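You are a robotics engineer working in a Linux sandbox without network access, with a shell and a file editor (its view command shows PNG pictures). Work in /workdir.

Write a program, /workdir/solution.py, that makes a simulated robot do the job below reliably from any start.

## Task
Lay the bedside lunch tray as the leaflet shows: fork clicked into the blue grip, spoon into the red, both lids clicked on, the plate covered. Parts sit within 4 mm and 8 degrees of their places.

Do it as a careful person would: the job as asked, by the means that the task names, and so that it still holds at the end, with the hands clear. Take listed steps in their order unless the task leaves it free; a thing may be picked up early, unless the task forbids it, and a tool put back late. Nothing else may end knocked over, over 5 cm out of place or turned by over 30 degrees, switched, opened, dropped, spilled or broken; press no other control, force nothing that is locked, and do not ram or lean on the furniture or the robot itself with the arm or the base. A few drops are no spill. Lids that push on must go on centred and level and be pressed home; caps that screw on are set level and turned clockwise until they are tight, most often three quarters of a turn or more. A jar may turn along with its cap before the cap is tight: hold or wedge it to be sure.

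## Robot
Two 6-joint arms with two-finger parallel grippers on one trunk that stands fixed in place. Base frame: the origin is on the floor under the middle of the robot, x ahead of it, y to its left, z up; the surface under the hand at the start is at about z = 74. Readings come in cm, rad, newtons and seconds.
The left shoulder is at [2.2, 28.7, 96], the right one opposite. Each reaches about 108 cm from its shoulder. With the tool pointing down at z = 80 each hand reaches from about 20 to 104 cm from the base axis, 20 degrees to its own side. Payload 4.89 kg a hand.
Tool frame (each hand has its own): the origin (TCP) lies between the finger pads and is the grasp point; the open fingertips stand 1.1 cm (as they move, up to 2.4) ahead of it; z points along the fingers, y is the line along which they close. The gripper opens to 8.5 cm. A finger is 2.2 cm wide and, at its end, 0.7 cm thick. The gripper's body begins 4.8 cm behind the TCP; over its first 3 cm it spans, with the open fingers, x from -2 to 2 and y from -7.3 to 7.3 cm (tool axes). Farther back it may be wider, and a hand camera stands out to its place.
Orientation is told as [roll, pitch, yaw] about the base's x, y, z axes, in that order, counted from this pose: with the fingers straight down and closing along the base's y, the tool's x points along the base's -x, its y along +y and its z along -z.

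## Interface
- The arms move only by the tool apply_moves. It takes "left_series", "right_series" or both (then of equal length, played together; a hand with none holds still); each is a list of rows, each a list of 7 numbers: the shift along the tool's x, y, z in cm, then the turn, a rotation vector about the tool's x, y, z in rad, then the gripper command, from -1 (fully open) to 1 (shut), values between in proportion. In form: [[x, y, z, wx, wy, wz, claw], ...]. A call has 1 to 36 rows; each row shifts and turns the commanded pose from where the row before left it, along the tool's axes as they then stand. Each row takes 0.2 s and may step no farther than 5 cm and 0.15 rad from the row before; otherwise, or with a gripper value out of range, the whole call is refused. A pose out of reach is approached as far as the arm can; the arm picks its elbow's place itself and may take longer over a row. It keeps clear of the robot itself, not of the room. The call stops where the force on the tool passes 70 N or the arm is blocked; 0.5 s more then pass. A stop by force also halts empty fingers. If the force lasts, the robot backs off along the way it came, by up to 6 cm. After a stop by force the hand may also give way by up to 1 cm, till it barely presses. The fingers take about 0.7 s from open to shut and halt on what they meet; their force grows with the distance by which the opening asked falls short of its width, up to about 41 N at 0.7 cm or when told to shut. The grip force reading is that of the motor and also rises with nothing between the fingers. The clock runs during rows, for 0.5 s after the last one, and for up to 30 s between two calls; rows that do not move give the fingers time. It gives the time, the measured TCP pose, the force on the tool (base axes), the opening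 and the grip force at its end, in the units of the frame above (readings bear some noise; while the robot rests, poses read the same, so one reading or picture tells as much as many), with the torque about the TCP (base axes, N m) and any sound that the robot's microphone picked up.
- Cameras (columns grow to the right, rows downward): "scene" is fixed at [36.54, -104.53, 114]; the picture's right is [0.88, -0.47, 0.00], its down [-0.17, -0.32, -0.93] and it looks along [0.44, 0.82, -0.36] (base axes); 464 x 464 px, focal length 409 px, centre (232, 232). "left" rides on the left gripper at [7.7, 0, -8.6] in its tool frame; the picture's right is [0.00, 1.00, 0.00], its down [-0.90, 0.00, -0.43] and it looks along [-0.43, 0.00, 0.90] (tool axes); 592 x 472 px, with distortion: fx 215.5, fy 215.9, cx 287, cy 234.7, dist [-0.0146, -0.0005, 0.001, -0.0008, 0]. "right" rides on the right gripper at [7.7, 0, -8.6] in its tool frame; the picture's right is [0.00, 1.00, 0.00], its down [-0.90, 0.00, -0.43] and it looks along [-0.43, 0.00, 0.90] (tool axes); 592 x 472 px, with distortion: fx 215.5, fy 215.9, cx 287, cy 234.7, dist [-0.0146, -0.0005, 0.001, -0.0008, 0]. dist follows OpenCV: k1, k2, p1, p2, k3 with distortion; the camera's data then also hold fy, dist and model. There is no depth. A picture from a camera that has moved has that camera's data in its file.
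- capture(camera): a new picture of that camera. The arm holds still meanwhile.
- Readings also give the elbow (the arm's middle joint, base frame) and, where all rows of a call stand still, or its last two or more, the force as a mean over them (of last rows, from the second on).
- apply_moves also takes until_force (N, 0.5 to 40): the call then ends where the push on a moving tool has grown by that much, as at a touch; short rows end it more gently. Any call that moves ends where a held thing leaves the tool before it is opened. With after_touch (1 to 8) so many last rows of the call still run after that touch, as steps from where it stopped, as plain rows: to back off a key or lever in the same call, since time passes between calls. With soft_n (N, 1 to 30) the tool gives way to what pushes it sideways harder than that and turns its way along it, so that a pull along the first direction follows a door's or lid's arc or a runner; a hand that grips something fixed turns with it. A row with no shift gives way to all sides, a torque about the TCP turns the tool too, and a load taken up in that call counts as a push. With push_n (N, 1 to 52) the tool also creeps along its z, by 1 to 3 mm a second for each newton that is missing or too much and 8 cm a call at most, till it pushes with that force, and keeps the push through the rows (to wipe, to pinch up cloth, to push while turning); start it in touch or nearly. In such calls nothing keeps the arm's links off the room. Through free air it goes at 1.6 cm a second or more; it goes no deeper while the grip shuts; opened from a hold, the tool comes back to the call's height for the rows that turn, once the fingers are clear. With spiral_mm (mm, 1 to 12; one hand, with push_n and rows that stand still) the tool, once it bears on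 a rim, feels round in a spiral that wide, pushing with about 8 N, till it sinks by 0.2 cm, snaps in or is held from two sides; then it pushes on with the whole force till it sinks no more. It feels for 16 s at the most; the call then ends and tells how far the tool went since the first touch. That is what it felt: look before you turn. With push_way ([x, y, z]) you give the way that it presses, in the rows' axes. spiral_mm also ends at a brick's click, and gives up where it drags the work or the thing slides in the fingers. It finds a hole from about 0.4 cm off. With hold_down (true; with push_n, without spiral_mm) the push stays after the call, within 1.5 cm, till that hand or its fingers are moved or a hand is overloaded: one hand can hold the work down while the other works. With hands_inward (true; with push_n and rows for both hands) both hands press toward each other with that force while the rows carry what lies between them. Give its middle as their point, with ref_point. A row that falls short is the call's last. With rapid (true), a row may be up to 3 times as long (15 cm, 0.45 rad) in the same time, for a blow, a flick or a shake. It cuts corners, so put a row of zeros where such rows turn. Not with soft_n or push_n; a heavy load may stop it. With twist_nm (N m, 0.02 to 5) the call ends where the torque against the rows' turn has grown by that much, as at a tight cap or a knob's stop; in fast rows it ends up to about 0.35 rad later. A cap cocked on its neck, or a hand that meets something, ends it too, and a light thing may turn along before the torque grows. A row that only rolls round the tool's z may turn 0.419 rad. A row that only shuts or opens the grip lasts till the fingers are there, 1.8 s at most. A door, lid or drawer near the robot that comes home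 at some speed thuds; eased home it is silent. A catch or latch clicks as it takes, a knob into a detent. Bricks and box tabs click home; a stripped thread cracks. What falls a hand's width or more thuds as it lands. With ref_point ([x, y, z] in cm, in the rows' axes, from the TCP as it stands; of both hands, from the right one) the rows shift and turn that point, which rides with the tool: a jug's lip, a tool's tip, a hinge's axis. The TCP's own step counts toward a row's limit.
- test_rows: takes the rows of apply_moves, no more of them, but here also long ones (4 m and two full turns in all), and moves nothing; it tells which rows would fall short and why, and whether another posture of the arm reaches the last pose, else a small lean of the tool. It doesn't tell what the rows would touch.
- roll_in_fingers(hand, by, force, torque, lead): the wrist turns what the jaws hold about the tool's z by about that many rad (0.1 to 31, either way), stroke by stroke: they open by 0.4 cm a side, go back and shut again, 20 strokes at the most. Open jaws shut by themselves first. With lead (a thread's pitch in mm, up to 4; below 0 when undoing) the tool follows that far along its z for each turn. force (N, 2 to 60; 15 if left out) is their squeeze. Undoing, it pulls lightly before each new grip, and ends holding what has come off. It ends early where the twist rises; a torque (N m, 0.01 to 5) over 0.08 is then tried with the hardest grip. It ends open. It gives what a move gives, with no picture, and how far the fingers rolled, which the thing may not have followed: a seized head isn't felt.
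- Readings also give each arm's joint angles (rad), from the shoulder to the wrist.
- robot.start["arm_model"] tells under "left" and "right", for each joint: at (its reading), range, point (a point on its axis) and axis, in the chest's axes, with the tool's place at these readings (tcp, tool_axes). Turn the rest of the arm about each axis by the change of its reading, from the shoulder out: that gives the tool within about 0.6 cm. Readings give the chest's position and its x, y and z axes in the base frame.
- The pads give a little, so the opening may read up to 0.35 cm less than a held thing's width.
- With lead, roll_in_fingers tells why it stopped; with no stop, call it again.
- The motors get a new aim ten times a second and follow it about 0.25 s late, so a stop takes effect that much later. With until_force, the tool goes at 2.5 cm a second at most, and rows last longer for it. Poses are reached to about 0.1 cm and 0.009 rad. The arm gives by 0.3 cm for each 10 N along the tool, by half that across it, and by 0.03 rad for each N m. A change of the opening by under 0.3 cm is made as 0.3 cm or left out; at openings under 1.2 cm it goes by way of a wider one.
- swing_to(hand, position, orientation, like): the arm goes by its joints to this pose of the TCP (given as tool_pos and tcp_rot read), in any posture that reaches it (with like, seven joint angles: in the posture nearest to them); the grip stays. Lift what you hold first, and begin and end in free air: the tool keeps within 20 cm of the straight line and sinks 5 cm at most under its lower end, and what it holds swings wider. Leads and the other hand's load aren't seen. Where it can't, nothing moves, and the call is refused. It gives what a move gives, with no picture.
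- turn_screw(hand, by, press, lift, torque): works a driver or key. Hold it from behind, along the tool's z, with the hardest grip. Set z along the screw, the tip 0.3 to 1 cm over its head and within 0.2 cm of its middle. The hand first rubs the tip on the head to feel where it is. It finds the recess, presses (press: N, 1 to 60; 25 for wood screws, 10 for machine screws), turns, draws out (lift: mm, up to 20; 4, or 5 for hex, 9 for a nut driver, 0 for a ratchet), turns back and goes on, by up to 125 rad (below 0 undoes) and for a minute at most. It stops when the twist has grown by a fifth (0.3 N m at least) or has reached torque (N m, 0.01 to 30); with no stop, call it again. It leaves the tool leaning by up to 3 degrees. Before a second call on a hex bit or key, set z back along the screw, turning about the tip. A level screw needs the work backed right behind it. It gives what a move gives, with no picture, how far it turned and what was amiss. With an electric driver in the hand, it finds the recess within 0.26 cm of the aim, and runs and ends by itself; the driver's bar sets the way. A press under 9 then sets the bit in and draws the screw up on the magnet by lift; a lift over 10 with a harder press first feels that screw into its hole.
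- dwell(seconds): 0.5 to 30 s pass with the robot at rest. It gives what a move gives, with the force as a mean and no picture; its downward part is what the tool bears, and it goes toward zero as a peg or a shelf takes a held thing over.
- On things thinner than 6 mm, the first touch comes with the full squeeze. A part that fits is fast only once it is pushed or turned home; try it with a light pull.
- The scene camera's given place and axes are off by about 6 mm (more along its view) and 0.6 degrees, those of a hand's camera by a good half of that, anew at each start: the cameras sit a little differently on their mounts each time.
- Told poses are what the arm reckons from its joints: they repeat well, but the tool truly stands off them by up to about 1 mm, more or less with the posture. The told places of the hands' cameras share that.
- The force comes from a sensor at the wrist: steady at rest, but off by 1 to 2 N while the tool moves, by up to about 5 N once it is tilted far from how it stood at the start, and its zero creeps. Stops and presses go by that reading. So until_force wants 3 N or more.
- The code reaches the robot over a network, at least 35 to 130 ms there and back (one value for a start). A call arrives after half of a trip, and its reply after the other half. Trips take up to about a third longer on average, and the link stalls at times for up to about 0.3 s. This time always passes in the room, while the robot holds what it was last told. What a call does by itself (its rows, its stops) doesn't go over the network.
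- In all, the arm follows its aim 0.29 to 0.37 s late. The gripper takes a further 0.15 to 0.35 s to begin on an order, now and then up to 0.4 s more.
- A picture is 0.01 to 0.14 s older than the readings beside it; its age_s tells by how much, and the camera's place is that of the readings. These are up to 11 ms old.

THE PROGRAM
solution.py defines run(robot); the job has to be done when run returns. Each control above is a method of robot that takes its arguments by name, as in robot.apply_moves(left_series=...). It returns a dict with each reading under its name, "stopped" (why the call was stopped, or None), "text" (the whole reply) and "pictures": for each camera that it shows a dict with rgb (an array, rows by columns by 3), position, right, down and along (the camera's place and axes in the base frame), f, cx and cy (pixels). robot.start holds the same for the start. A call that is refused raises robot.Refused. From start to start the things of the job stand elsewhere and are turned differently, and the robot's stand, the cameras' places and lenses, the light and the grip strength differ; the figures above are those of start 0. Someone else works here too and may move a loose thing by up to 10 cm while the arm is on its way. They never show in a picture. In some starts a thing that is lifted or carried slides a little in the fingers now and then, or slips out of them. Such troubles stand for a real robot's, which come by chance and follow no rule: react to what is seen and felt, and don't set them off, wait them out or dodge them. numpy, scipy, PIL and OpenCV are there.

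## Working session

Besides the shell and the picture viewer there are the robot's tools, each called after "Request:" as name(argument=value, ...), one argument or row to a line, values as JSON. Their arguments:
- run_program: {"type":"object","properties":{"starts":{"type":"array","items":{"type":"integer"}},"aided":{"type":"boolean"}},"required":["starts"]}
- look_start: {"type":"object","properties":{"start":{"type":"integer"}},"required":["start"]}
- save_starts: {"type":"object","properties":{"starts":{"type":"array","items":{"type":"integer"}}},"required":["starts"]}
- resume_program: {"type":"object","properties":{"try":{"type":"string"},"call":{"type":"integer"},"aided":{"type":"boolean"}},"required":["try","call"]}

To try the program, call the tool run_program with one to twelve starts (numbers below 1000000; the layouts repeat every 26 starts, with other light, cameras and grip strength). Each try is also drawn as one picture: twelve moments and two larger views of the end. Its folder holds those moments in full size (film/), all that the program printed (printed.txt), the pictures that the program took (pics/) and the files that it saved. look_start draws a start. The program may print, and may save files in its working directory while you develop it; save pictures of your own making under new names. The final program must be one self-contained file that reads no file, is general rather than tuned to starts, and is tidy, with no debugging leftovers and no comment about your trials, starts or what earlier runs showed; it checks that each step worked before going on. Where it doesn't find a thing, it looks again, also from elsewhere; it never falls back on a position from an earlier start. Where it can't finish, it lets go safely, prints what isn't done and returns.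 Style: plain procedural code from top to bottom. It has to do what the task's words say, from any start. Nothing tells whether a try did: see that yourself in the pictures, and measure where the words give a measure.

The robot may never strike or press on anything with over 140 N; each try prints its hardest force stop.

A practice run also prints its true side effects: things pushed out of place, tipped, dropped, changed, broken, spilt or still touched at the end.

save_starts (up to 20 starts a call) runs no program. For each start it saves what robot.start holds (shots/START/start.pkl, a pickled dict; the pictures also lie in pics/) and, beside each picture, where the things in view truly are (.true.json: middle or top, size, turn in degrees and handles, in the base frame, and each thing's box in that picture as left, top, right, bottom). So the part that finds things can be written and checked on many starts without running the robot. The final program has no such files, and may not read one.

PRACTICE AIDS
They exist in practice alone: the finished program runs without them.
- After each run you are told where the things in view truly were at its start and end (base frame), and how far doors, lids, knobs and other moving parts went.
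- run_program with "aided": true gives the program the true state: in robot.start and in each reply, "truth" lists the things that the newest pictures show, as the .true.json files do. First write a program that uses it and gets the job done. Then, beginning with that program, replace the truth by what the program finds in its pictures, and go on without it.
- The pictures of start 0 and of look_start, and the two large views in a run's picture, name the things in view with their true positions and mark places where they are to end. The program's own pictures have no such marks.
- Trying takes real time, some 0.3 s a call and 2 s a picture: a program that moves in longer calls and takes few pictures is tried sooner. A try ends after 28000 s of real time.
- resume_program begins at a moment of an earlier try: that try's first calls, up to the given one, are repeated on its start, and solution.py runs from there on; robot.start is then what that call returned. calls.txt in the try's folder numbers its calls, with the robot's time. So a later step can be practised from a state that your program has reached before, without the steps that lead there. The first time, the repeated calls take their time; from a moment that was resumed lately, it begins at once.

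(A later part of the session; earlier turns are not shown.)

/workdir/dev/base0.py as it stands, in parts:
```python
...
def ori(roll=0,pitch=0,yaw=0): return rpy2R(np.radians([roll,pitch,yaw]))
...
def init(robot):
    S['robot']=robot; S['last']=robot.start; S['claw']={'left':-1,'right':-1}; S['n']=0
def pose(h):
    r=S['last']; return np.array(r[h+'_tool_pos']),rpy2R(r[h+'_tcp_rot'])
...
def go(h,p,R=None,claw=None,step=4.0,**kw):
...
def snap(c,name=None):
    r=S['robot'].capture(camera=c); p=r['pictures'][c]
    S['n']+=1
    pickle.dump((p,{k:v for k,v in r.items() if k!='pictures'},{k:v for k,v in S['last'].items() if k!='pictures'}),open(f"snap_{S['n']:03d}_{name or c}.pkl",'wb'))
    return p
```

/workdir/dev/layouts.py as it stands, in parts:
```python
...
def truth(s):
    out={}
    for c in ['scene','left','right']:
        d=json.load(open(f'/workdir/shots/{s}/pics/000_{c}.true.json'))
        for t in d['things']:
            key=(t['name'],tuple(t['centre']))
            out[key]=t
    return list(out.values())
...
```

Request:
run_program(
  starts=[0],
  aided=true,
)

```text
start 0: the program ran to its end; ended at 21 s after 23 calls; force stops 0; side effects: none; picture: runs/004_start0/film.png
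truly, at the start (base frame, cm): bedside tray middle [73.7, -13.2, 75.5], turned -92.0 degrees; lipped plate middle [68.0, 17.0, 75.6], turned -90.0 degrees; pea soup bowl middle [94.9, -39.3, 76.3], turned -8.0 degrees; two-handled holder middle [80.7, -41.9, 76.5], turned -101.0 degrees; peach dessert pot middle [109.6, -44.4, 76.2], turned -67.0 degrees; tablet cup middle [89.3, 12.1, 75.5], turned 108.0 degrees; plate cover middle [93.8, 28.8, 76.8], turned 51.0 degrees; feeding beaker middle [85.6, -60.9, 78.6], turned 171.0 degrees; diet card middle [98.2, -3.3, 77.3], turned -111.0 degrees; weighted grip middle [71.8, 35.3, 79.0], turned 36.0 degrees; weighted grip middle [63.0, 31.4, 79.0], turned 16.0 degrees; short fork middle [60.7, -57.3, 75.8], turned 12.0 degrees; short spoon middle [65.6, -56.0, 75.5], turned 12.0 degrees; soup bowl lid middle [102.1, -57.3, 75.5], turned -160.0 degrees; spout lid middle [68.2, -39.2, 75.7], turned -118.0 degrees; cutlery rest middle [63.0, -56.1, 74.7], turned -78.0 degrees
truly, at the end (base frame, cm): bedside tray middle [73.7, -13.2, 75.5], turned -92.0 degrees; lipped plate middle [68.0, 17.0, 75.6], turned -90.0 degrees; pea soup bowl middle [94.9, -39.3, 76.3], turned -8.0 degrees; two-handled holder middle [80.7, -41.9, 76.5], turned -101.0 degrees; peach dessert pot middle [109.6, -44.4, 76.2], turned -67.0 degrees; tablet cup middle [89.3, 12.1, 75.5], turned 108.0 degrees; plate cover middle [93.8, 28.8, 76.8], turned 51.0 degrees; feeding beaker middle [85.6, -60.9, 78.6], turned 171.0 degrees; diet card middle [98.2, -3.3, 77.3], turned -111.0 degrees; weighted grip middle [71.8, 35.3, 79.0], turned 36.0 degrees; weighted grip middle [63.0, 31.4, 79.0], turned 16.0 degrees; short fork middle [60.7,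 -57.3, 75.8], turned 12.0 degrees; short spoon middle [65.6, -56.0, 75.5], turned 12.0 degrees; soup bowl lid middle [102.1, -57.3, 75.5], turned -160.0 degrees; spout lid middle [68.2, -39.2, 75.7], turned -118.0 degrees; card stand middle [98.2, -3.3, 75.0], turned -111.0 degrees
] F [-1.1, -0.3, 0.5] w 8.53 None pics []
t: 4.8
left_tool_pos: [53.97, 35.04, 102.01]
left_tcp_rot: [0.0, 0.002, 0.002]
left_wrist_force: [0.2, 0.5, -0.3]
left_torque: [-0.09, 0.01, 0.03]
left_grip_width: 8.53
left_grip_force: 0.0
left_joint angles: [-0.136, -0.014, 0.0, 1.904, 1.888, 1.571, -0.134]
left_elbow: [5.49, 41.2, 138.51]
right_tool_pos: [84.9, -11.98, 105.03]
right_tcp_rot: [-0.002, -0.784, 0.005]
right_wrist_force: [-1.1, -0.3, 0.5]
right_torque: [-0.02, -0.01, 0.02]
right_grip_width: 8.53
right_grip_force: 0.1
right_joint angles: [0.255, 0.607, 0.0, 1.374, 2.749, 1.749, 0.18]
right_elbow: [29.31, -35.2, 130.9]
right joints allow a turn about the tool's z of: [2.793, -3.142]
chest position: [0.0, 0.02, 95.99]
chest axes: [[1.0, 0.0002, 0.0], [-0.0002, 1.0, -0.0001], [0.0, 0.0001, 1.0]]
dict_keys(['stopped', 'text', 't', 'left_tool_pos', 'left_tcp_rot', 'left_wrist_force', 'left_torque', 'left_grip_width', 'left_grip_force', 'left_joint angles', 'left_elbow', 'right_tool_pos', 'right_tcp_rot', 'right_wrist_force', 'right_torque', 'right_grip_width', 'right_grip_force', 'right_joint angles', 'right_elbow', "right joints allow a turn about the tool's z of", 'chest position', 'chest axes', 'truth', 'pictures'])
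right go [117.44 -26.   101.86] err [-6.4   2.58  0.57] [ 0.     0.033 -0.004] F [-1.5, -0.5, 0.2] w 8.53 None pics []
right go [117.44 -13.   101.86] err [ -6.41 -10.19   0.54] [ 0.     0.03  -0.004] F [-1.3, -0.9, -0.2] w 8.53 None pics []
right go [117.44   0.   101.86] err [ -6.43 -22.96   0.56] [ 0.     0.03  -0.004] F [-1.2, -0.6, 0.4] w 8.53 None pics []
right go [113.44   0.    94.94] err [ -2.58 -21.9    7.05] [ 0.     0.028 -0.004] F [-1.8, -1.5, 0.4] w 8.53 None pics []
right go [113.44 -13.    94.94] err [-2.55 -8.27  6.38] [0.004 0.021 0.006] F [-1.6, -0.5, 0.3] w 8.53 None pics []
right go [113.44 -26.    94.94] err [-1.65  2.63  3.59] [-0.     0.012  0.005] F [-1.4, -0.8, 0.2] w 8.53 None pics []
right go [109.94 -26.    88.87] err [ 0.06  0.02 -0.03] [ 0.004 -0.001 -0.003] F [-1.1, -0.3, 0.6] w 8.53 None pics []
right go [109.94 -13.    88.87] err [-0.13 -1.14 -0.02] [ 0.001 -0.006 -0.004] F [-1.6, -0.3, -0.6] w 8.53 None pics []
right go [109.94   0.    88.87] err [ -0.24 -13.73   0.02] [ 0.001 -0.006 -0.004] F [-1.5, -0.9, 0.0] w 8.53 None pics []
taken
dict_keys(['stopped', 'text', 'taken', 'truth', 'pictures'])
right go [ 85 -12 105] err [-0.02 -0.12  0.07] [ 0.003 -0.001  0.008] F [-0.9, -0.8, -0.5] w 8.53 None pics []
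```

```bash
cd /workdir; ls runs/004_start0 runs/004_start0/*/; cat runs/004_start0/calls.txt | head -30; cat > dev/view.py <<'E'
import sys,pickle,cv2,numpy as np,glob
def load(f): return pickle.load(open(f,'rb'))
if __name__=='__main__':
    fs=sys.argv[2:]; sc=float(sys.argv[1])
    ims=[]
    for f in fs:
        im=cv2.imread(f) if f.endswith('png') else load(f)[0]['rgb'][:,:,::-1].copy()
        im=cv2.resize(im,(int(592*sc),int(472*sc)),interpolation=cv2.INTER_CUBIC if sc>1 else cv2.INTER_AREA)
        cv2.putText(im,f.split('/')[-1],(5,15),0,0.5,(0,255,255))
        ims.append(im)
    nc=min(len(ims),max(1,int(1800/(592*sc))))
    while len(ims)%nc: ims.append(ims[0]*0)
    cv2.imwrite('/workdir/tmp/a.png',np.vstack([np.hstack(ims[i:i+nc]) for i in range(0,len(ims),nc)]))
E
python3 dev/view.py 0.75 runs/004_start0/snap_00[1278]*.pkl runs/004_start0/snap_009*.pkl runs/004_start0/snap_010*.pkl
```

```text
runs/004_start0:
calls.txt
film
film.png
pics
printed.txt
snap_001_right.pkl
snap_002_right.pkl
snap_003_right.pkl
snap_004_right.pkl
snap_005_right.pkl
snap_006_right.pkl
snap_007_right.pkl
snap_008_right.pkl
snap_009_right.pkl
snap_010_right.pkl
solution.py

runs/004_start0/film/:
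00_0s.png
01_0s.png
02_7s.png
03_7s.png
04_7s.png
05_13s.png
06_13s.png
07_18s.png
08_18s.png
09_18s.png
10_21s.png
11_21s.png

runs/004_start0/pics/:
000_left.json
000_left.png
000_right.json
000_right.png
000_scene.json
000_scene.png
003_right.json
003_right.png
006_right.json
006_right.png
008_right.json
008_right.png
010_right.json
010_right.png
012_right.json
012_right.png
014_right.json
014_right.png
017_right.json
017_right.png
019_right.json
019_right.png
021_right.json
021_right.png
023_right.json
023_right.png
024_scene.json
024_scene.png
1 2.0 s apply_moves
2 4.8 s apply_moves
3 4.9 s capture
4 7.4 s apply_moves
5 7.6 s capture
6 8.6 s apply_moves
7 8.7 s capture
8 9.8 s apply_moves
9 9.9 s capture
10 10.9 s apply_moves
11 11.1 s capture
12 12.1 s apply_moves
13 12.2 s capture
14 13.4 s apply_moves
15 13.5 s capture
16 14.9 s apply_moves
17 15.1 s capture
18 17.0 s apply_moves
19 17.1 s capture
20 18.1 s apply_moves
21 18.2 s capture
22 18.4 s capture
23 21.1 s apply_moves
```

View /workdir/tmp/a.png

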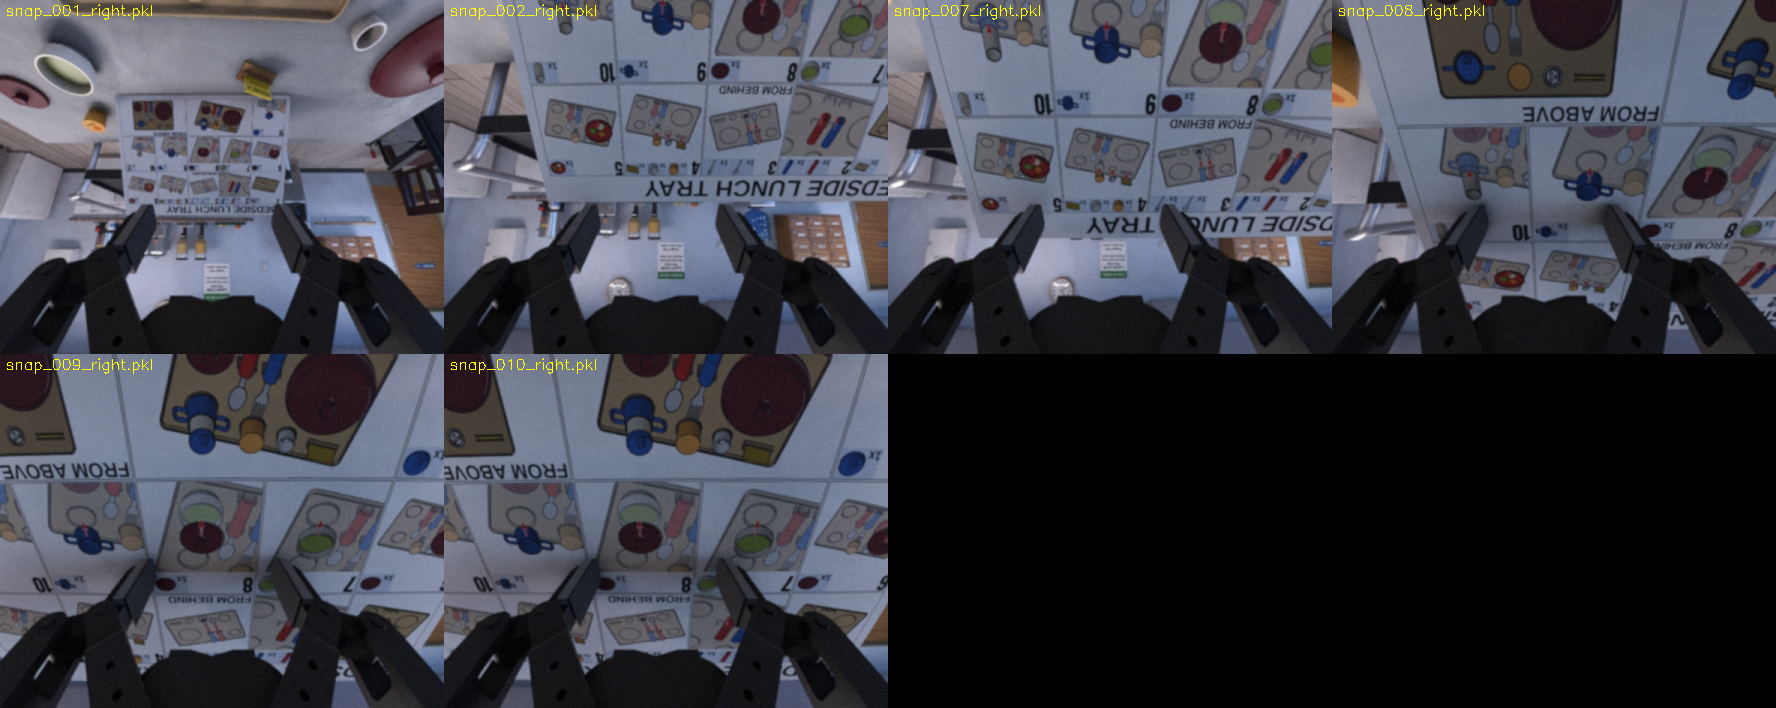

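```bash
cd /workdir; python3 - <<'E'
import sys; sys.path.insert(0,'dev')
from layouts import *
for t in truth(12): print(t)
d=pickle.load(open('shots/12/start.pkl','rb'))
p=d['pictures']['scene']
cv2.imwrite('tmp/a.png',cv2.resize(p['rgb'][:,:,::-1],None,fx=2,fy=2,interpolation=cv2.INTER_CUBIC))
E
```

```text
{'name': 'bedside tray', 'centre': [61.3, -6.6, 75.5], 'size': [40.0, 28.0, 2.9], 'yaw': -92.0, 'tilt': 0, 'foot_top_z': [74.0, 76.9], 'box': [299, 147, 533, 286]}
{'name': 'lipped plate', 'centre': [56.0, 28.0, 75.6], 'size': [16.6, 16.6, 3.2], 'yaw': -84.0, 'tilt': 0, 'foot_top_z': [74.0, 77.2], 'box': [535, 156, 604, 245]}
{'name': 'pea soup bowl', 'centre': [89.1, -30.8, 76.3], 'size': [8.4, 8.4, 4.7], 'yaw': 91.0, 'tilt': 0, 'foot_top_z': [74.0, 78.7], 'box': [265, 315, 300, 350]}
{'name': 'two-handled holder', 'centre': [74.8, -34.9, 76.5], 'size': [12.3, 5.8, 5.0], 'yaw': 92.0, 'tilt': 0, 'foot_top_z': [74.0, 79.0], 'box': [235, 268, 291, 303]}
{'name': 'peach dessert pot', 'centre': [83.3, -5.1, 76.2], 'size': [5.2, 5.2, 4.4], 'yaw': 49.0, 'tilt': 0, 'foot_top_z': [74.0, 78.4]}
{'name': 'tablet cup', 'centre': [88.2, -42.3, 75.5], 'size': [4.0, 4.0, 3.0], 'yaw': -13.0, 'tilt': 0, 'foot_top_z': [74.0, 77.0], 'box': [228, 316, 245, 335]}
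{'name': 'plate cover', 'centre': [78.9, 25.4, 76.8], 'size': [17.6, 17.6, 5.5], 'yaw': -96.0, 'tilt': 0, 'foot_top_z': [74.0, 79.5], 'box': [475, 260, 558, 322]}
{'name': 'feeding beaker', 'centre': [54.8, -33.5, 78.6], 'size': [4.9, 4.9, 9.2], 'yaw': -116.0, 'tilt': 0, 'foot_top_z': [74.0, 83.2], 'box': [246, 180, 280, 223]}
{'name': 'diet card', 'centre': [83.8, 8.8, 77.3], 'size': [6.0, 0.4, 5.0], 'yaw': -113.0, 'tilt': 0, 'foot_top_z': [74.8, 79.8], 'box': [434, 307, 466, 329]}
{'name': 'weighted grip', 'centre': [61.4, 41.3, 79.0], 'size': [2.8, 2.8, 10.0], 'yaw': -47.0, 'tilt': 0, 'foot_top_z': [74.0, 84.0]}
{'name': 'weighted grip', 'centre': [59.9, 50.7, 79.0], 'size': [2.8, 2.8, 10.0], 'yaw': -132.0, 'tilt': 0, 'foot_top_z': [74.0, 84.0]}
{'name': 'short fork', 'centre': [60.5, -49.0, 75.8], 'size': [2.5, 0.7, 13.8], 'yaw': 0.0, 'tilt': 90, 'foot_top_z': [75.4, 76.1], 'box': [151, 218, 224, 230]}
{'name': 'short spoon', 'centre': [65.5, -48.7, 75.5], 'size': [3.4, 0.6, 13.2], 'yaw': 0.0, 'tilt': 90, 'foot_top_z': [75.2, 75.8], 'box': [163, 239, 227, 254]}
{'name': 'soup bowl lid', 'centre': [75.3, -50.6, 75.5], 'size': [9.1, 9.1, 3.0], 'yaw': -20.0, 'tilt': 0, 'foot_top_z': [74.0, 77.0], 'box': [176, 263, 217, 292]}
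{'name': 'spout lid', 'centre': [64.3, -36.0, 75.7], 'size': [5.6, 5.6, 3.4], 'yaw': 53.0, 'tilt': 0, 'foot_top_z': [74.0, 77.4], 'box': [242, 225, 270, 252]}
{'name': 'cutlery rest', 'centre': [63.0, -48.3, 74.7], 'size': [10.7, 8.4, 1.5], 'yaw': -90.0, 'tilt': 0, 'foot_top_z': [74.0, 75.4], 'box': [170, 213, 226, 253]}
```

View /workdir/tmp/a.png

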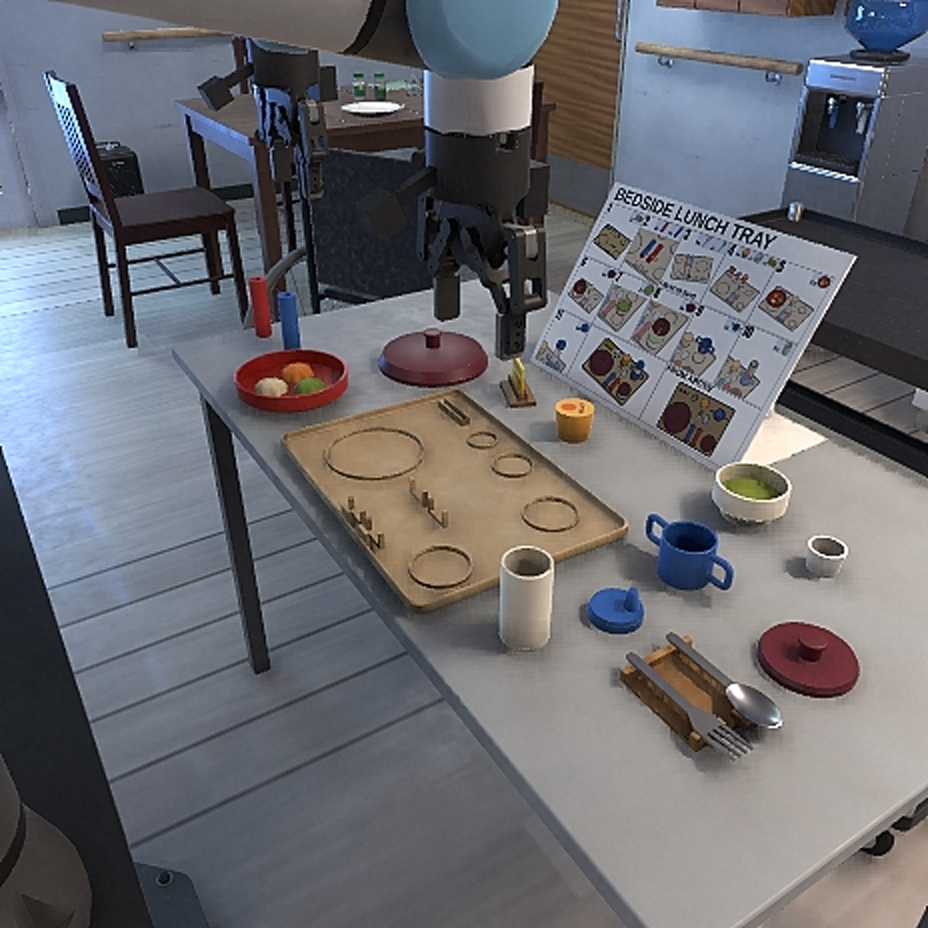

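```bash
cd /workdir; python3 - <<'E'
import cv2,pickle,numpy as np
d=pickle.load(open('shots/12/start.pkl','rb'))
p=d['pictures']['scene']
def ray(u,v): return p['along']+p['right']*(u-p['cx'])/p['f']+p['down']*(v-p['cy'])/p['f']
for u,v in[(727/2,474/2),(527/2,368/2)]:
    r=ray(u,v); print(p['position']+r*(74-p['position'][2])/r[2])
for (u,v),y in[((857/2,257/2),-26),((614/2,183/2),14)]:
    r=ray(u,v); print(p['position']+r*(y-p['position'][1])/r[1])
E
cat dev/base0.py > solution.py; cat >> solution.py <<'E'
def run(robot):
    init(robot)
    up=np.array([0.45,0,0.89]); nrm=np.array([-0.89,0,0.45])
    R=ori(0,-70,0)
    go('left',[54,40,105])
    go('right',[78,-15,105],ori(0,-45,0))
    for s,y in ((29,-19),(29,-8),(21,-8),(21,-19),(15.5,-19),(15.5,-8)):
        go('right',np.array([94,y,74])+up*s+nrm*5.5,R if s>16 else ori(0,-50,0))
        snap('right')
    go('right',[75,-15,105],ori(0,0,0))
    go('right',[60,-40,105],ori(0,0,0))
    go('left',[78,10,105],ori(0,-45,0))
    for s,y in ((29,7),(29,-2),(21,-2),(21,7),(15.5,7),(15.5,-2)):
        go('left',np.array([94,y,74])+up*s+nrm*5.5,R if s>16 else ori(0,-50,0))
        snap('left')
    go('left',[75,10,105],ori(0,0,0))
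E
```

```text
[ 92.83892664 -24.37659512  74.        ]
[89.47142137 13.71015489 74.        ]
[106.17586423 -26.          99.95391483]
[104.19114667  14.         100.17354816]
```

Request:
run_program(
  starts=[12],
  aided=true,
)

```text
start 12: the program ran to its end; ended at 32 s after 30 calls; force stops 0; side effects: none; picture: runs/005_start12/film.png
truly, at the start (base frame, cm): bedside tray middle [61.3, -6.6, 75.5], turned -92.0 degrees; lipped plate middle [56.0, 28.0, 75.6], turned -84.0 degrees; pea soup bowl middle [89.1, -30.8, 76.3], turned 91.0 degrees; two-handled holder middle [74.8, -34.9, 76.5], turned 92.0 degrees; peach dessert pot middle [83.3, -5.1, 76.2], turned 49.0 degrees; tablet cup middle [88.2, -42.3, 75.5], turned -13.0 degrees; plate cover middle [78.9, 25.4, 76.8], turned -96.0 degrees; feeding beaker middle [54.8, -33.5, 78.6], turned -116.0 degrees; diet card middle [83.8, 8.8, 77.3], turned -113.0 degrees; weighted grip middle [61.4, 41.3, 79.0], turned -47.0 degrees; weighted grip middle [59.9, 50.7, 79.0], turned -132.0 degrees; short fork middle [60.5, -49.0, 75.8], turned 0.0 degrees; short spoon middle [65.5, -48.7, 75.5], turned 0.0 degrees; soup bowl lid middle [75.3, -50.6, 75.5], turned -20.0 degrees; spout lid middle [64.3, -36.0, 75.7], turned 53.0 degrees; cutlery rest middle [63.0, -48.3, 74.7], turned -90.0 degrees
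truly, at the end (base frame, cm): bedside tray middle [61.3, -6.6, 75.5], turned -92.0 degrees; lipped plate middle [56.0, 28.0, 75.6], turned -84.0 degrees; pea soup bowl middle [89.1, -30.8, 76.3], turned 91.0 degrees; two-handled holder middle [74.8, -34.9, 76.5], turned 92.0 degrees; peach dessert pot middle [83.3, -5.1, 76.2], turned 49.0 degrees; tablet cup middle [88.2, -42.3, 75.5], turned -13.0 degrees; plate cover middle [78.9, 25.4, 76.8], turned -96.0 degrees; feeding beaker middle [54.8, -33.5, 78.6], turned -116.0 degrees; diet card middle [83.8, 8.8, 77.3], turned -113.0 degrees; weighted grip middle [61.4, 41.3, 79.0], turned -47.0 degrees; weighted grip middle [59.9, 50.7, 79.0], turned -132.0 degrees; short fork middle [60.5, -49.0, 75.8], turned 0.0 degrees; short spoon middle [65.5, -48.7, 75.5], turned 0.0 degrees; soup bowl lid middle [75.3, -50.6, 75.5], turned -20.0 degrees; spout lid middle [64.3, -36.0, 75.7], turned 53.0 degrees; card stand middle [83.8, 8.8, 75.0], turned -113.0 degrees
left go [ 54  40 105] err [ 0.06 -0.04 -0.03] [-0.003  0.     0.   ] F [0.3, -0.1, 0.1] w 8.51 None pics []
right go [ 78 -15 105] err [0.   0.04 0.06] [ 0.004  0.001 -0.001] F [1.0, -1.7, 0.7] w 8.51 None pics []
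right go [102.16 -19.   102.28] err [ 0.03 -0.06 -0.12] [-0.003  0.003  0.001] F [3.1, -3.0, 0.2] w 8.51 None pics []
right go [102.16  -8.   102.28] err [0.03 0.03 0.09] [-0.    -0.005 -0.001] F [2.5, -3.5, 0.3] w 8.51 None pics []
right go [98.56 -8.   95.16] err [-0.02  0.07 -0.01] [-0.001 -0.     0.001] F [3.3, -2.4, 0.0] w 8.51 None pics []
right go [ 98.56 -19.    95.16] err [-0.01 -0.08  0.07] [-0.001 -0.     0.004] F [3.4, -2.7, 0.0] w 8.51 None pics []
right go [ 96.08 -19.    90.27] err [-0.03  0.02 -0.05] [-0.001 -0.    -0.006] F [1.8, -1.4, 1.0] w 8.51 None pics []
right go [96.08 -8.   90.27] err [0.02 0.01 0.02] [ 0.001  0.006 -0.003] F [2.2, -2.2, 0.6] w 8.51 None pics []
right go [ 75 -15 105] err [-0.05 -0.06 -0.03] [ 0.003 -0.006  0.005] F [0.3, 0.0, 0.0] w 8.51 None pics []
right go [ 60 -40 105] err [ 0.   -0.05  0.01] [ 0.004 -0.003 -0.004] F [0.3, 0.8, 0.6] w 8.51 None pics []
left go [ 78  10 105] err [-0.08 -0.04 -0.04] [-0.     0.007  0.003] F [-0.9, -0.7, -0.3] w 8.51 None pics []
left go [102.16   7.   102.28] err [0.08 0.02 0.19] [-0.001 -0.003 -0.001] F [-1.2, -1.6, -1.6] w 8.51 None pics []
left go [102.16  -2.   102.28] err [-0.02 -0.1  -0.05] [-0.001 -0.005 -0.001] F [-0.3, -1.7, -1.1] w 8.51 None pics []
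left go [98.56 -2.   95.16] err [-0.02  0.07  0.07] [ 0.003 -0.001 -0.002] F [-0.1, -1.3, -0.9] w 8.51 None pics []
left go [98.56  7.   95.16] err [-0.03 -0.03 -0.03] [ 0.003 -0.    -0.002] F [-0.4, -1.0, -1.4] w 8.51 None pics []
left go [96.08  7.   90.27] err [0.02 0.01 0.01] [-0.002 -0.    -0.   ] F [-0.3, -1.3, -1.2] w 8.51 None pics []
left go [96.08 -2.   90.27] err [ 0.03  0.02 -0.02] [-0.001  0.006  0.001] F [-0.6, -0.9, -0.7] w 8.51 None pics []
left go [ 75  10 105] err [-0.06 -0.08 -0.04] [-0.005 -0.007  0.002] F [0.4, 0.2, -0.2] w 8.51 None pics []
```

```bash
cd /workdir; python3 - <<'E'
import sys; sys.path.insert(0,'dev')
from view import *
fs=sorted(glob.glob('runs/005_start12/snap*.pkl'))
def g(i):
    im=load(fs[i])[0]['rgb'][:290,:,::-1][::-1,::-1].astype(float)
    im=np.clip(im/np.percentile(im.reshape(-1,3),90,axis=0)*235,0,255).astype(np.uint8)
    return cv2.resize(im,None,fx=1.6,fy=1.6,interpolation=cv2.INTER_CUBIC)
cv2.imwrite('tmp/a.png',np.vstack([np.hstack([g(6),g(0)]),np.hstack([g(9),g(3)]),np.hstack([g(10),g(4)])]))
E
```

```text
(no output)
```

View /workdir/tmp/a.png

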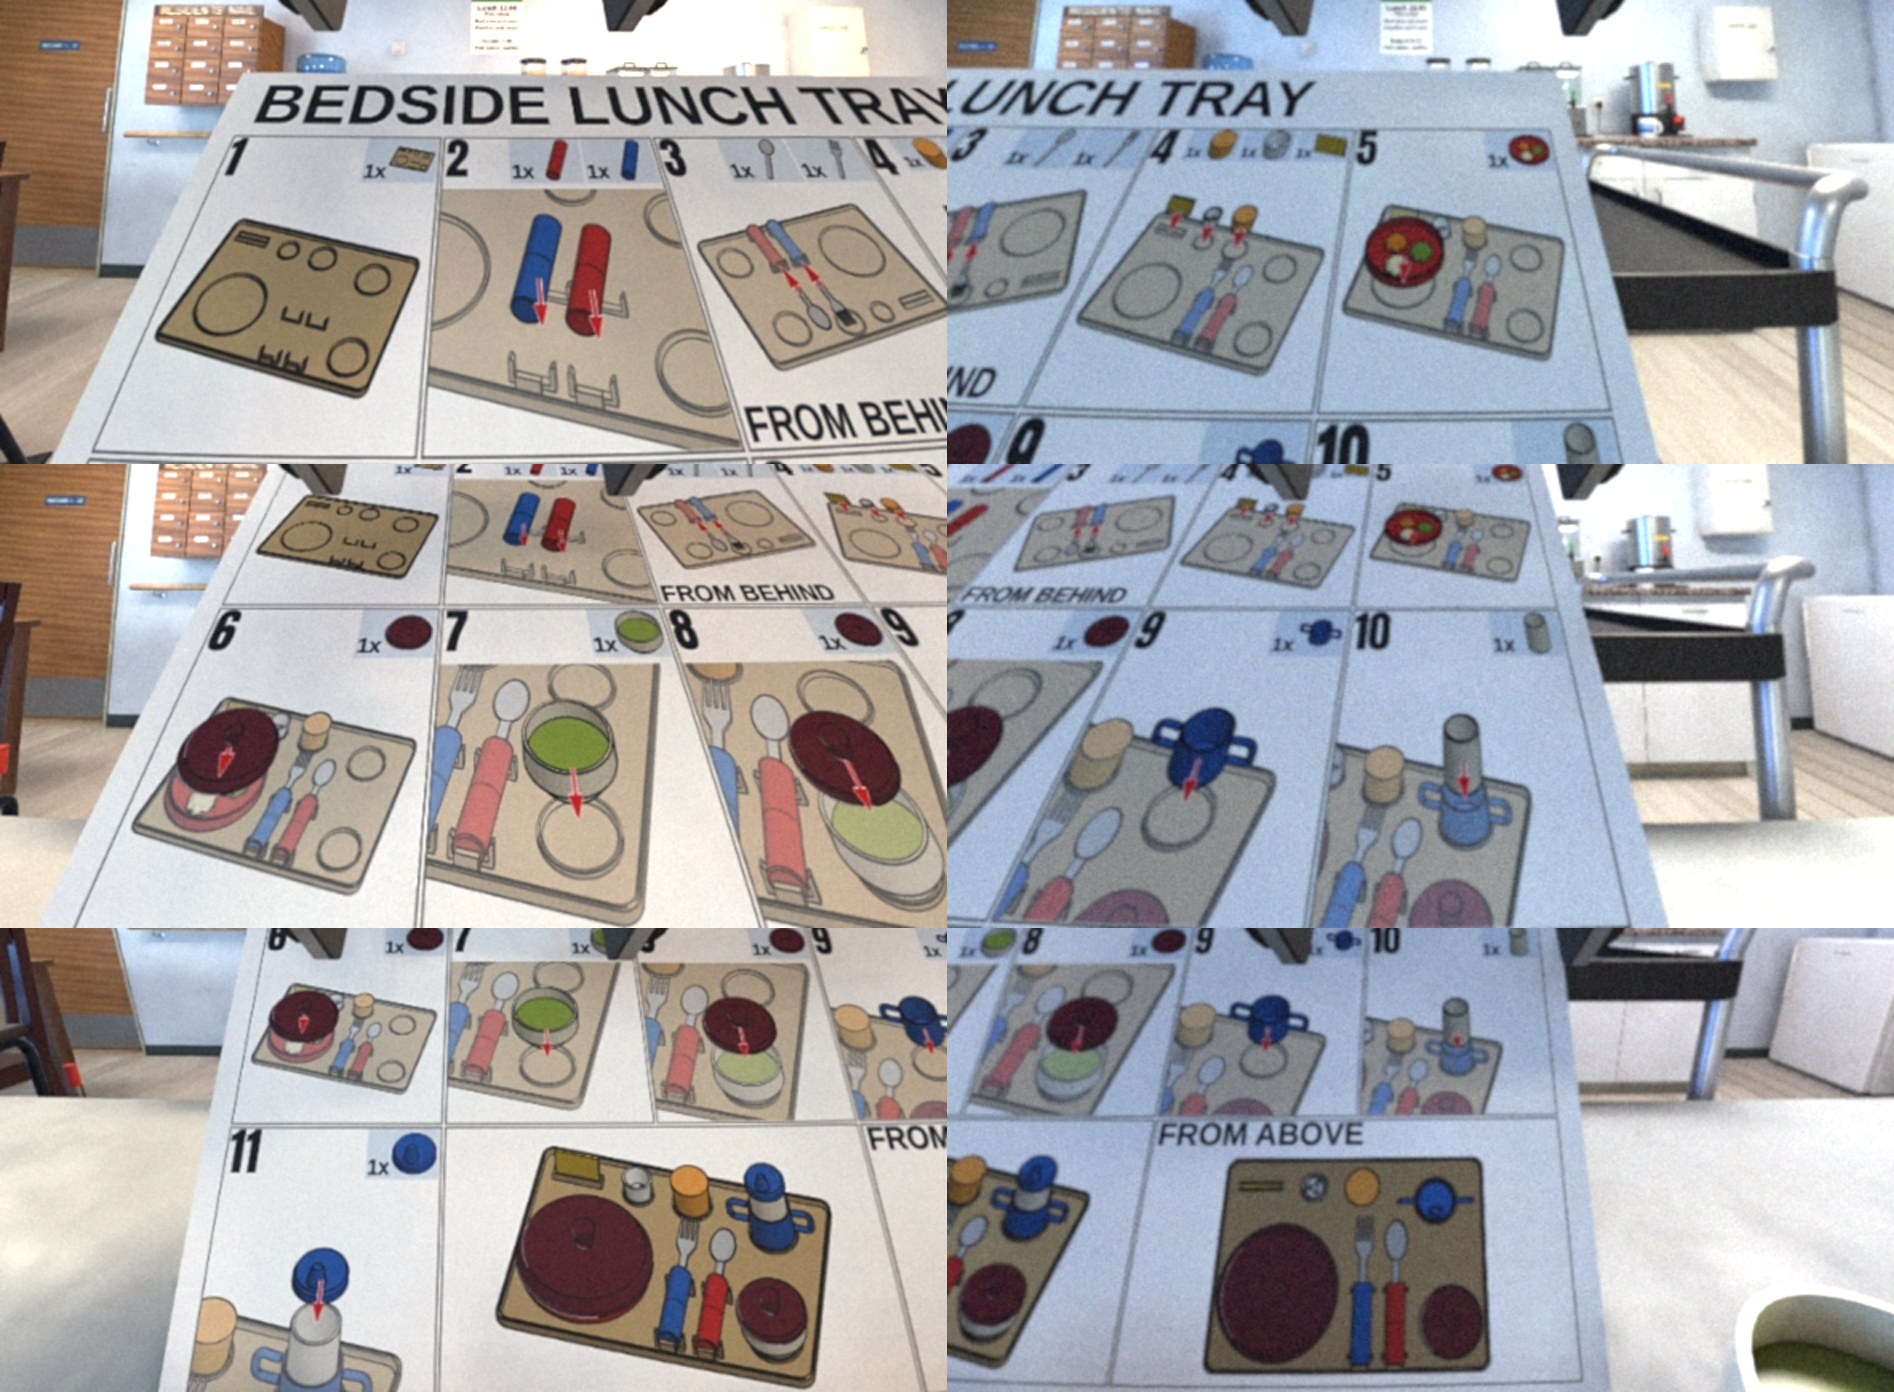

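```bash
cd /workdir; python3 - <<'E'
import sys; sys.path.insert(0,'dev')
from layouts import *
from collections import defaultdict
D=defaultdict(list)
for s in range(26):
    for t in truth(s): D[t['name']].append((s,t))
for n,L in D.items():
    P=np.array([t['centre'] for s,t in L])
    dl=np.hypot(P[:,0]-6,P[:,1]-42); dr=np.hypot(P[:,0]-6,P[:,1]+42)
    dm=np.minimum(dl,dr)
    print(f"{n:20s} x {P[:,0].min():.0f}..{P[:,0].max():.0f} y {P[:,1].min():.0f}..{P[:,1].max():.0f} z {set(P[:,2].tolist())} sizes {set(tuple(t['size']) for s,t in L)} far:",[(L[i][0],int(dm[i])) for i in np.argsort(-dm)[:5]])
    if n in('lipped plate','diet card','cutlery rest','two-handled holder','short fork'): print('    yaw',[int(t['yaw']) for s,t in L])
E
python3 - <<'E'
import cv2
a=cv2.imread('/workdir/tmp/lay1.png');b=cv2.imread('/workdir/tmp/lay2.png')
import numpy as np
c=np.vstack([a,b]); cv2.imwrite('/workdir/tmp/a.png',cv2.resize(c,None,fx=0.8,fy=0.8,interpolation=cv2.INTER_AREA))
E
```

```text
bedside tray         x 61..81 y -16..8 z {75.5} sizes {(40.0, 28.0, 2.9)} far: [(11, 81), (5, 80), (15, 79), (2, 78), (10, 78)]
lipped plate         x 55..73 y 15..42 z {75.6} sizes {(16.6, 16.6, 3.2)} far: [(15, 71), (10, 69), (5, 68), (0, 66), (3, 65)]
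    yaw [-90, -92, -127, 88, -178, -81, -167, 98, -92, 12, -91, 106, -84, -78, 170, -101, 79, -89, -82, -92, 125, -87, -95, -175, -85, 72]
pea soup bowl        x 68..106 y -47..-11 z {76.3} sizes {(8.4, 8.4, 4.7)} far: [(3, 100), (10, 99), (21, 97), (15, 97), (2, 95)]
two-handled holder   x 68..88 y -61..-20 z {76.5} sizes {(12.3, 5.8, 5.0)} far: [(13, 83), (14, 82), (9, 81), (15, 76), (10, 76)]
    yaw [-101, 171, -86, 163, -28, -84, -84, -93, 112, -47, -78, -97, 92, 12, -95, -90, -110, -81, 99, -87, -85, 24, -88, -89, -90, -88]
peach dessert pot    x 77..110 y -56..10 z {76.2} sizes {(5.2, 5.2, 4.4)} far: [(0, 103), (5, 97), (25, 95), (6, 94), (24, 94)]
tablet cup           x 55..102 y -42..16 z {75.5} sizes {(4.0, 4.0, 3.0)} far: [(11, 98), (16, 97), (15, 96), (2, 96), (20, 96)]
plate cover          x 79..98 y 17..46 z {76.8} sizes {(17.6, 17.6, 5.5)} far: [(1, 92), (15, 91), (3, 89), (5, 89), (20, 89)]
feeding beaker       x 52..103 y -63..-21 z {78.6} sizes {(4.9, 4.9, 9.2)} far: [(5, 97), (6, 96), (21, 93), (25, 91), (10, 87)]
diet card            x 84..101 y -6..24 z {77.3} sizes {(6.0, 0.4, 5.0)} far: [(15, 101), (3, 100), (6, 100), (0, 99), (10, 99)]
    yaw [-111, -102, -111, -78, -107, -93, -89, -68, -74, -110, -98, -76, -113, -70, -82, -53, -63, -75, -87, -112, -88, -82, -85, -96, -82, -88]
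weighted grip        x 50..92 y 14..60 z {79.0} sizes {(2.8, 2.8, 10.0)} far: [(20, 88), (2, 78), (4, 78), (19, 74), (3, 74)]
short fork           x 49..68 y -58..-28 z {75.8} sizes {(2.5, 0.7, 13.8)} far: [(5, 62), (10, 61), (15, 60), (22, 57), (20, 57)]
    yaw [12, -20, 0, -16, 3, -23, -18, -9, -2, 7, 6, -23, 0, -12, -17, -5, -2, -3, -20, -15, -30, -10, 1, -7, -19, 8]
short spoon          x 54..72 y -59..-30 z {75.5} sizes {(3.4, 0.6, 13.2)} far: [(5, 67), (10, 66), (15, 65), (22, 62), (2, 62)]
soup bowl lid        x 72..104 y -61..-24 z {75.5} sizes {(9.1, 9.1, 3.0)} far: [(15, 98), (4, 98), (0, 97), (24, 97), (11, 96)]
spout lid            x 45..94 y -65..-16 z {75.7} sizes {(5.6, 5.6, 3.4)} far: [(20, 91), (15, 87), (3, 71), (17, 66), (22, 66)]
cutlery rest         x 52..70 y -58..-29 z {74.7} sizes {(10.7, 8.4, 1.5)} far: [(5, 65), (10, 64), (15, 63), (22, 60), (2, 59)]
    yaw [-78, -110, -90, -106, -87, -113, -108, -99, -92, -83, -84, -113, -90, -102, -107, -95, -92, -93, -110, -105, -120, -100, -89, -97, -82]
card stand           x 92..92 y 5..5 z {75.0} sizes {(7.6, 4.0, 2.0)} far: [(24, 93)]
```

View /workdir/tmp/a.png

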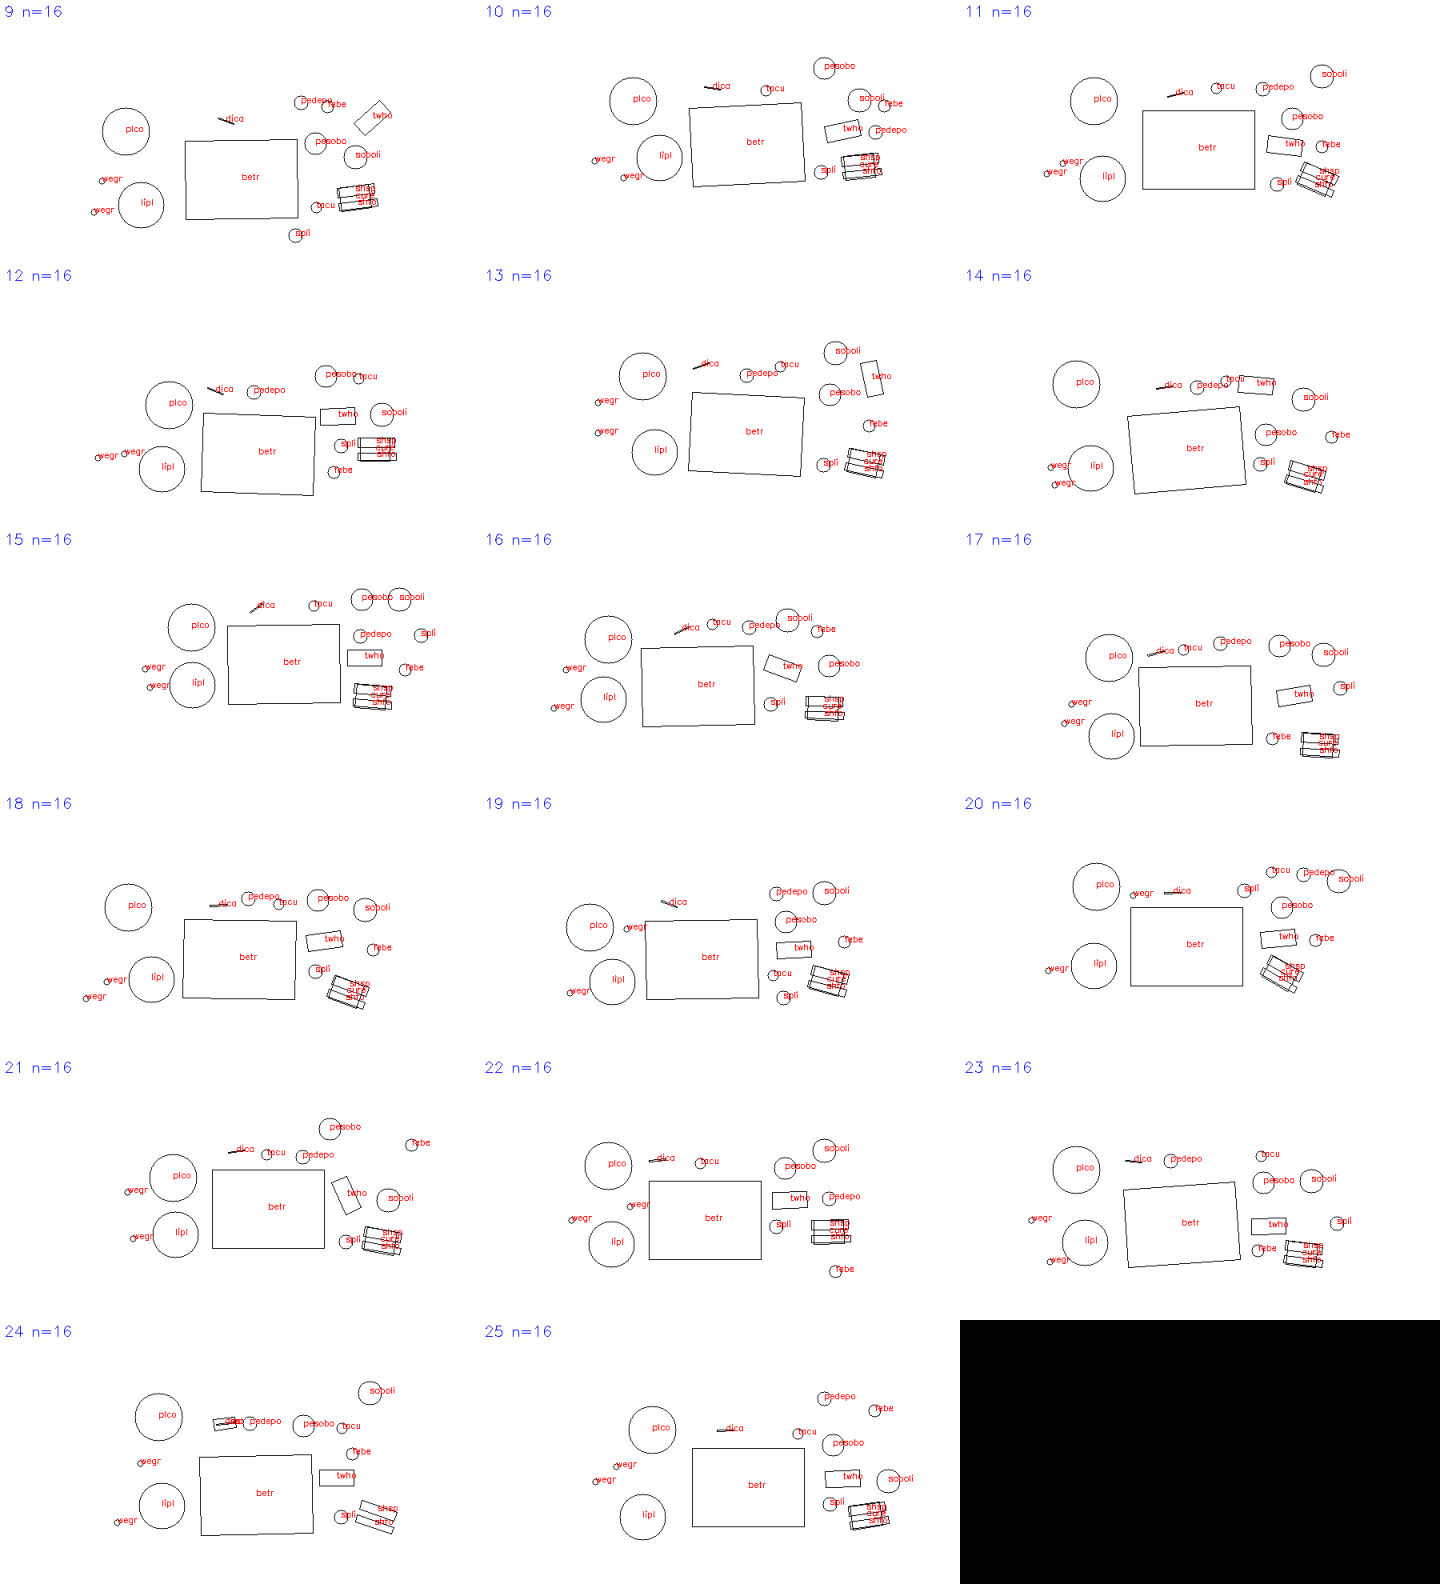

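```bash
cd /workdir; cat >> dev/base0.py <<'E'
CAM=np.array([7.7,0,-8.6]); ALONG=np.array([-0.43,0,0.903])
def lookpose(T,R,d,off=10):
    a=np.radians(25.4-off); v=np.array([-np.sin(a),0,np.cos(a)])
    return np.array(T)-R@(CAM+v*d)
E
cat dev/base0.py > solution.py; cat >> solution.py <<'E'
def run(robot):
    init(robot)
    def view(h,T,R,d,name,off=10):
        p=lookpose(T,R,d,off)
        q,_=pose(h)
        go(h,[q[0],q[1],max(q[2],92)]); go(h,[p[0],p[1],max(p[2],92)],R); go(h,p,R); snap(h,name)
    go('left',[54,40,105])
    h='right'
    view(h,[61.3,-6.6,74],ori(0,25.4,0),26,'tray',10)
    view(h,[61.3,-6.6,74],ori(0,0,0),26,'tray',25)
    view(h,[54,-11,74],ori(0,0,0),14,'cradle',20)
    view(h,[54,-11,75],ori(0,-30,0),15,'cradle',10)
    view(h,[54,-11,75],ori(0,-30,90),15,'cradle',10)
    view(h,[54,-11,75],ori(0,-30,170),15,'cradle',10)
    view(h,[71,8,75],ori(0,-30,90),15,'slot',10)
    view(h,[71,-6,75],ori(0,0,0),15,'rings',20)
    view(h,[63,-49,75.5],ori(0,0,0),14,'cutlery',20)
    view(h,[63,-49,75.5],ori(0,-35,0),15,'cutlery',0)
    view(h,[64.3,-36,75.5],ori(0,0,0),13,'spout',15)
    view(h,[75,-35,76.5],ori(0,0,0),14,'holder',15)
    view(h,[54.8,-33.5,83],ori(0,0,0),13,'beaker',15)
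    view(h,[89,-31,78],ori(0,0,0),14,'bowl',15)
    view(h,[88.2,-42.3,77],ori(0,0,0),13,'cup',15)
    view(h,[83.3,-5.1,78],ori(0,0,0),13,'pot',15)
    view(h,[83.3,-5.1,76],ori(0,-40,0),15,'pot',0)
    view(h,[89,-31,76.5],ori(0,-40,-45),17,'bowl',0)
    go(h,[70,-20,100]);go(h,[60,-45,105],ori(0,0,0))
    h='left'
    view(h,[61.4,41.3,84],ori(0,0,0),12,'grip',20)
    view(h,[59.9,50.7,84],ori(0,0,0),12,'grip',20)
    view(h,[56,28,76],ori(0,0,0),19,'plate',20)
    view(h,[78.9,25.4,77],ori(0,0,0),19,'cover',20)
    view(h,[83.8,8.8,77],ori(0,-40,-23),15,'card',0)
    view(h,[83.8,8.8,79],ori(0,0,0),13,'card',20)
    view(h,[56,28,76],ori(0,-45,0),22,'plate',0)
    view(h,[78.9,25.4,76],ori(0,-40,60),22,'cover',0)
    go(h,[60,30,105],ori(0,0,0))
E
```

```text
(no output)
```

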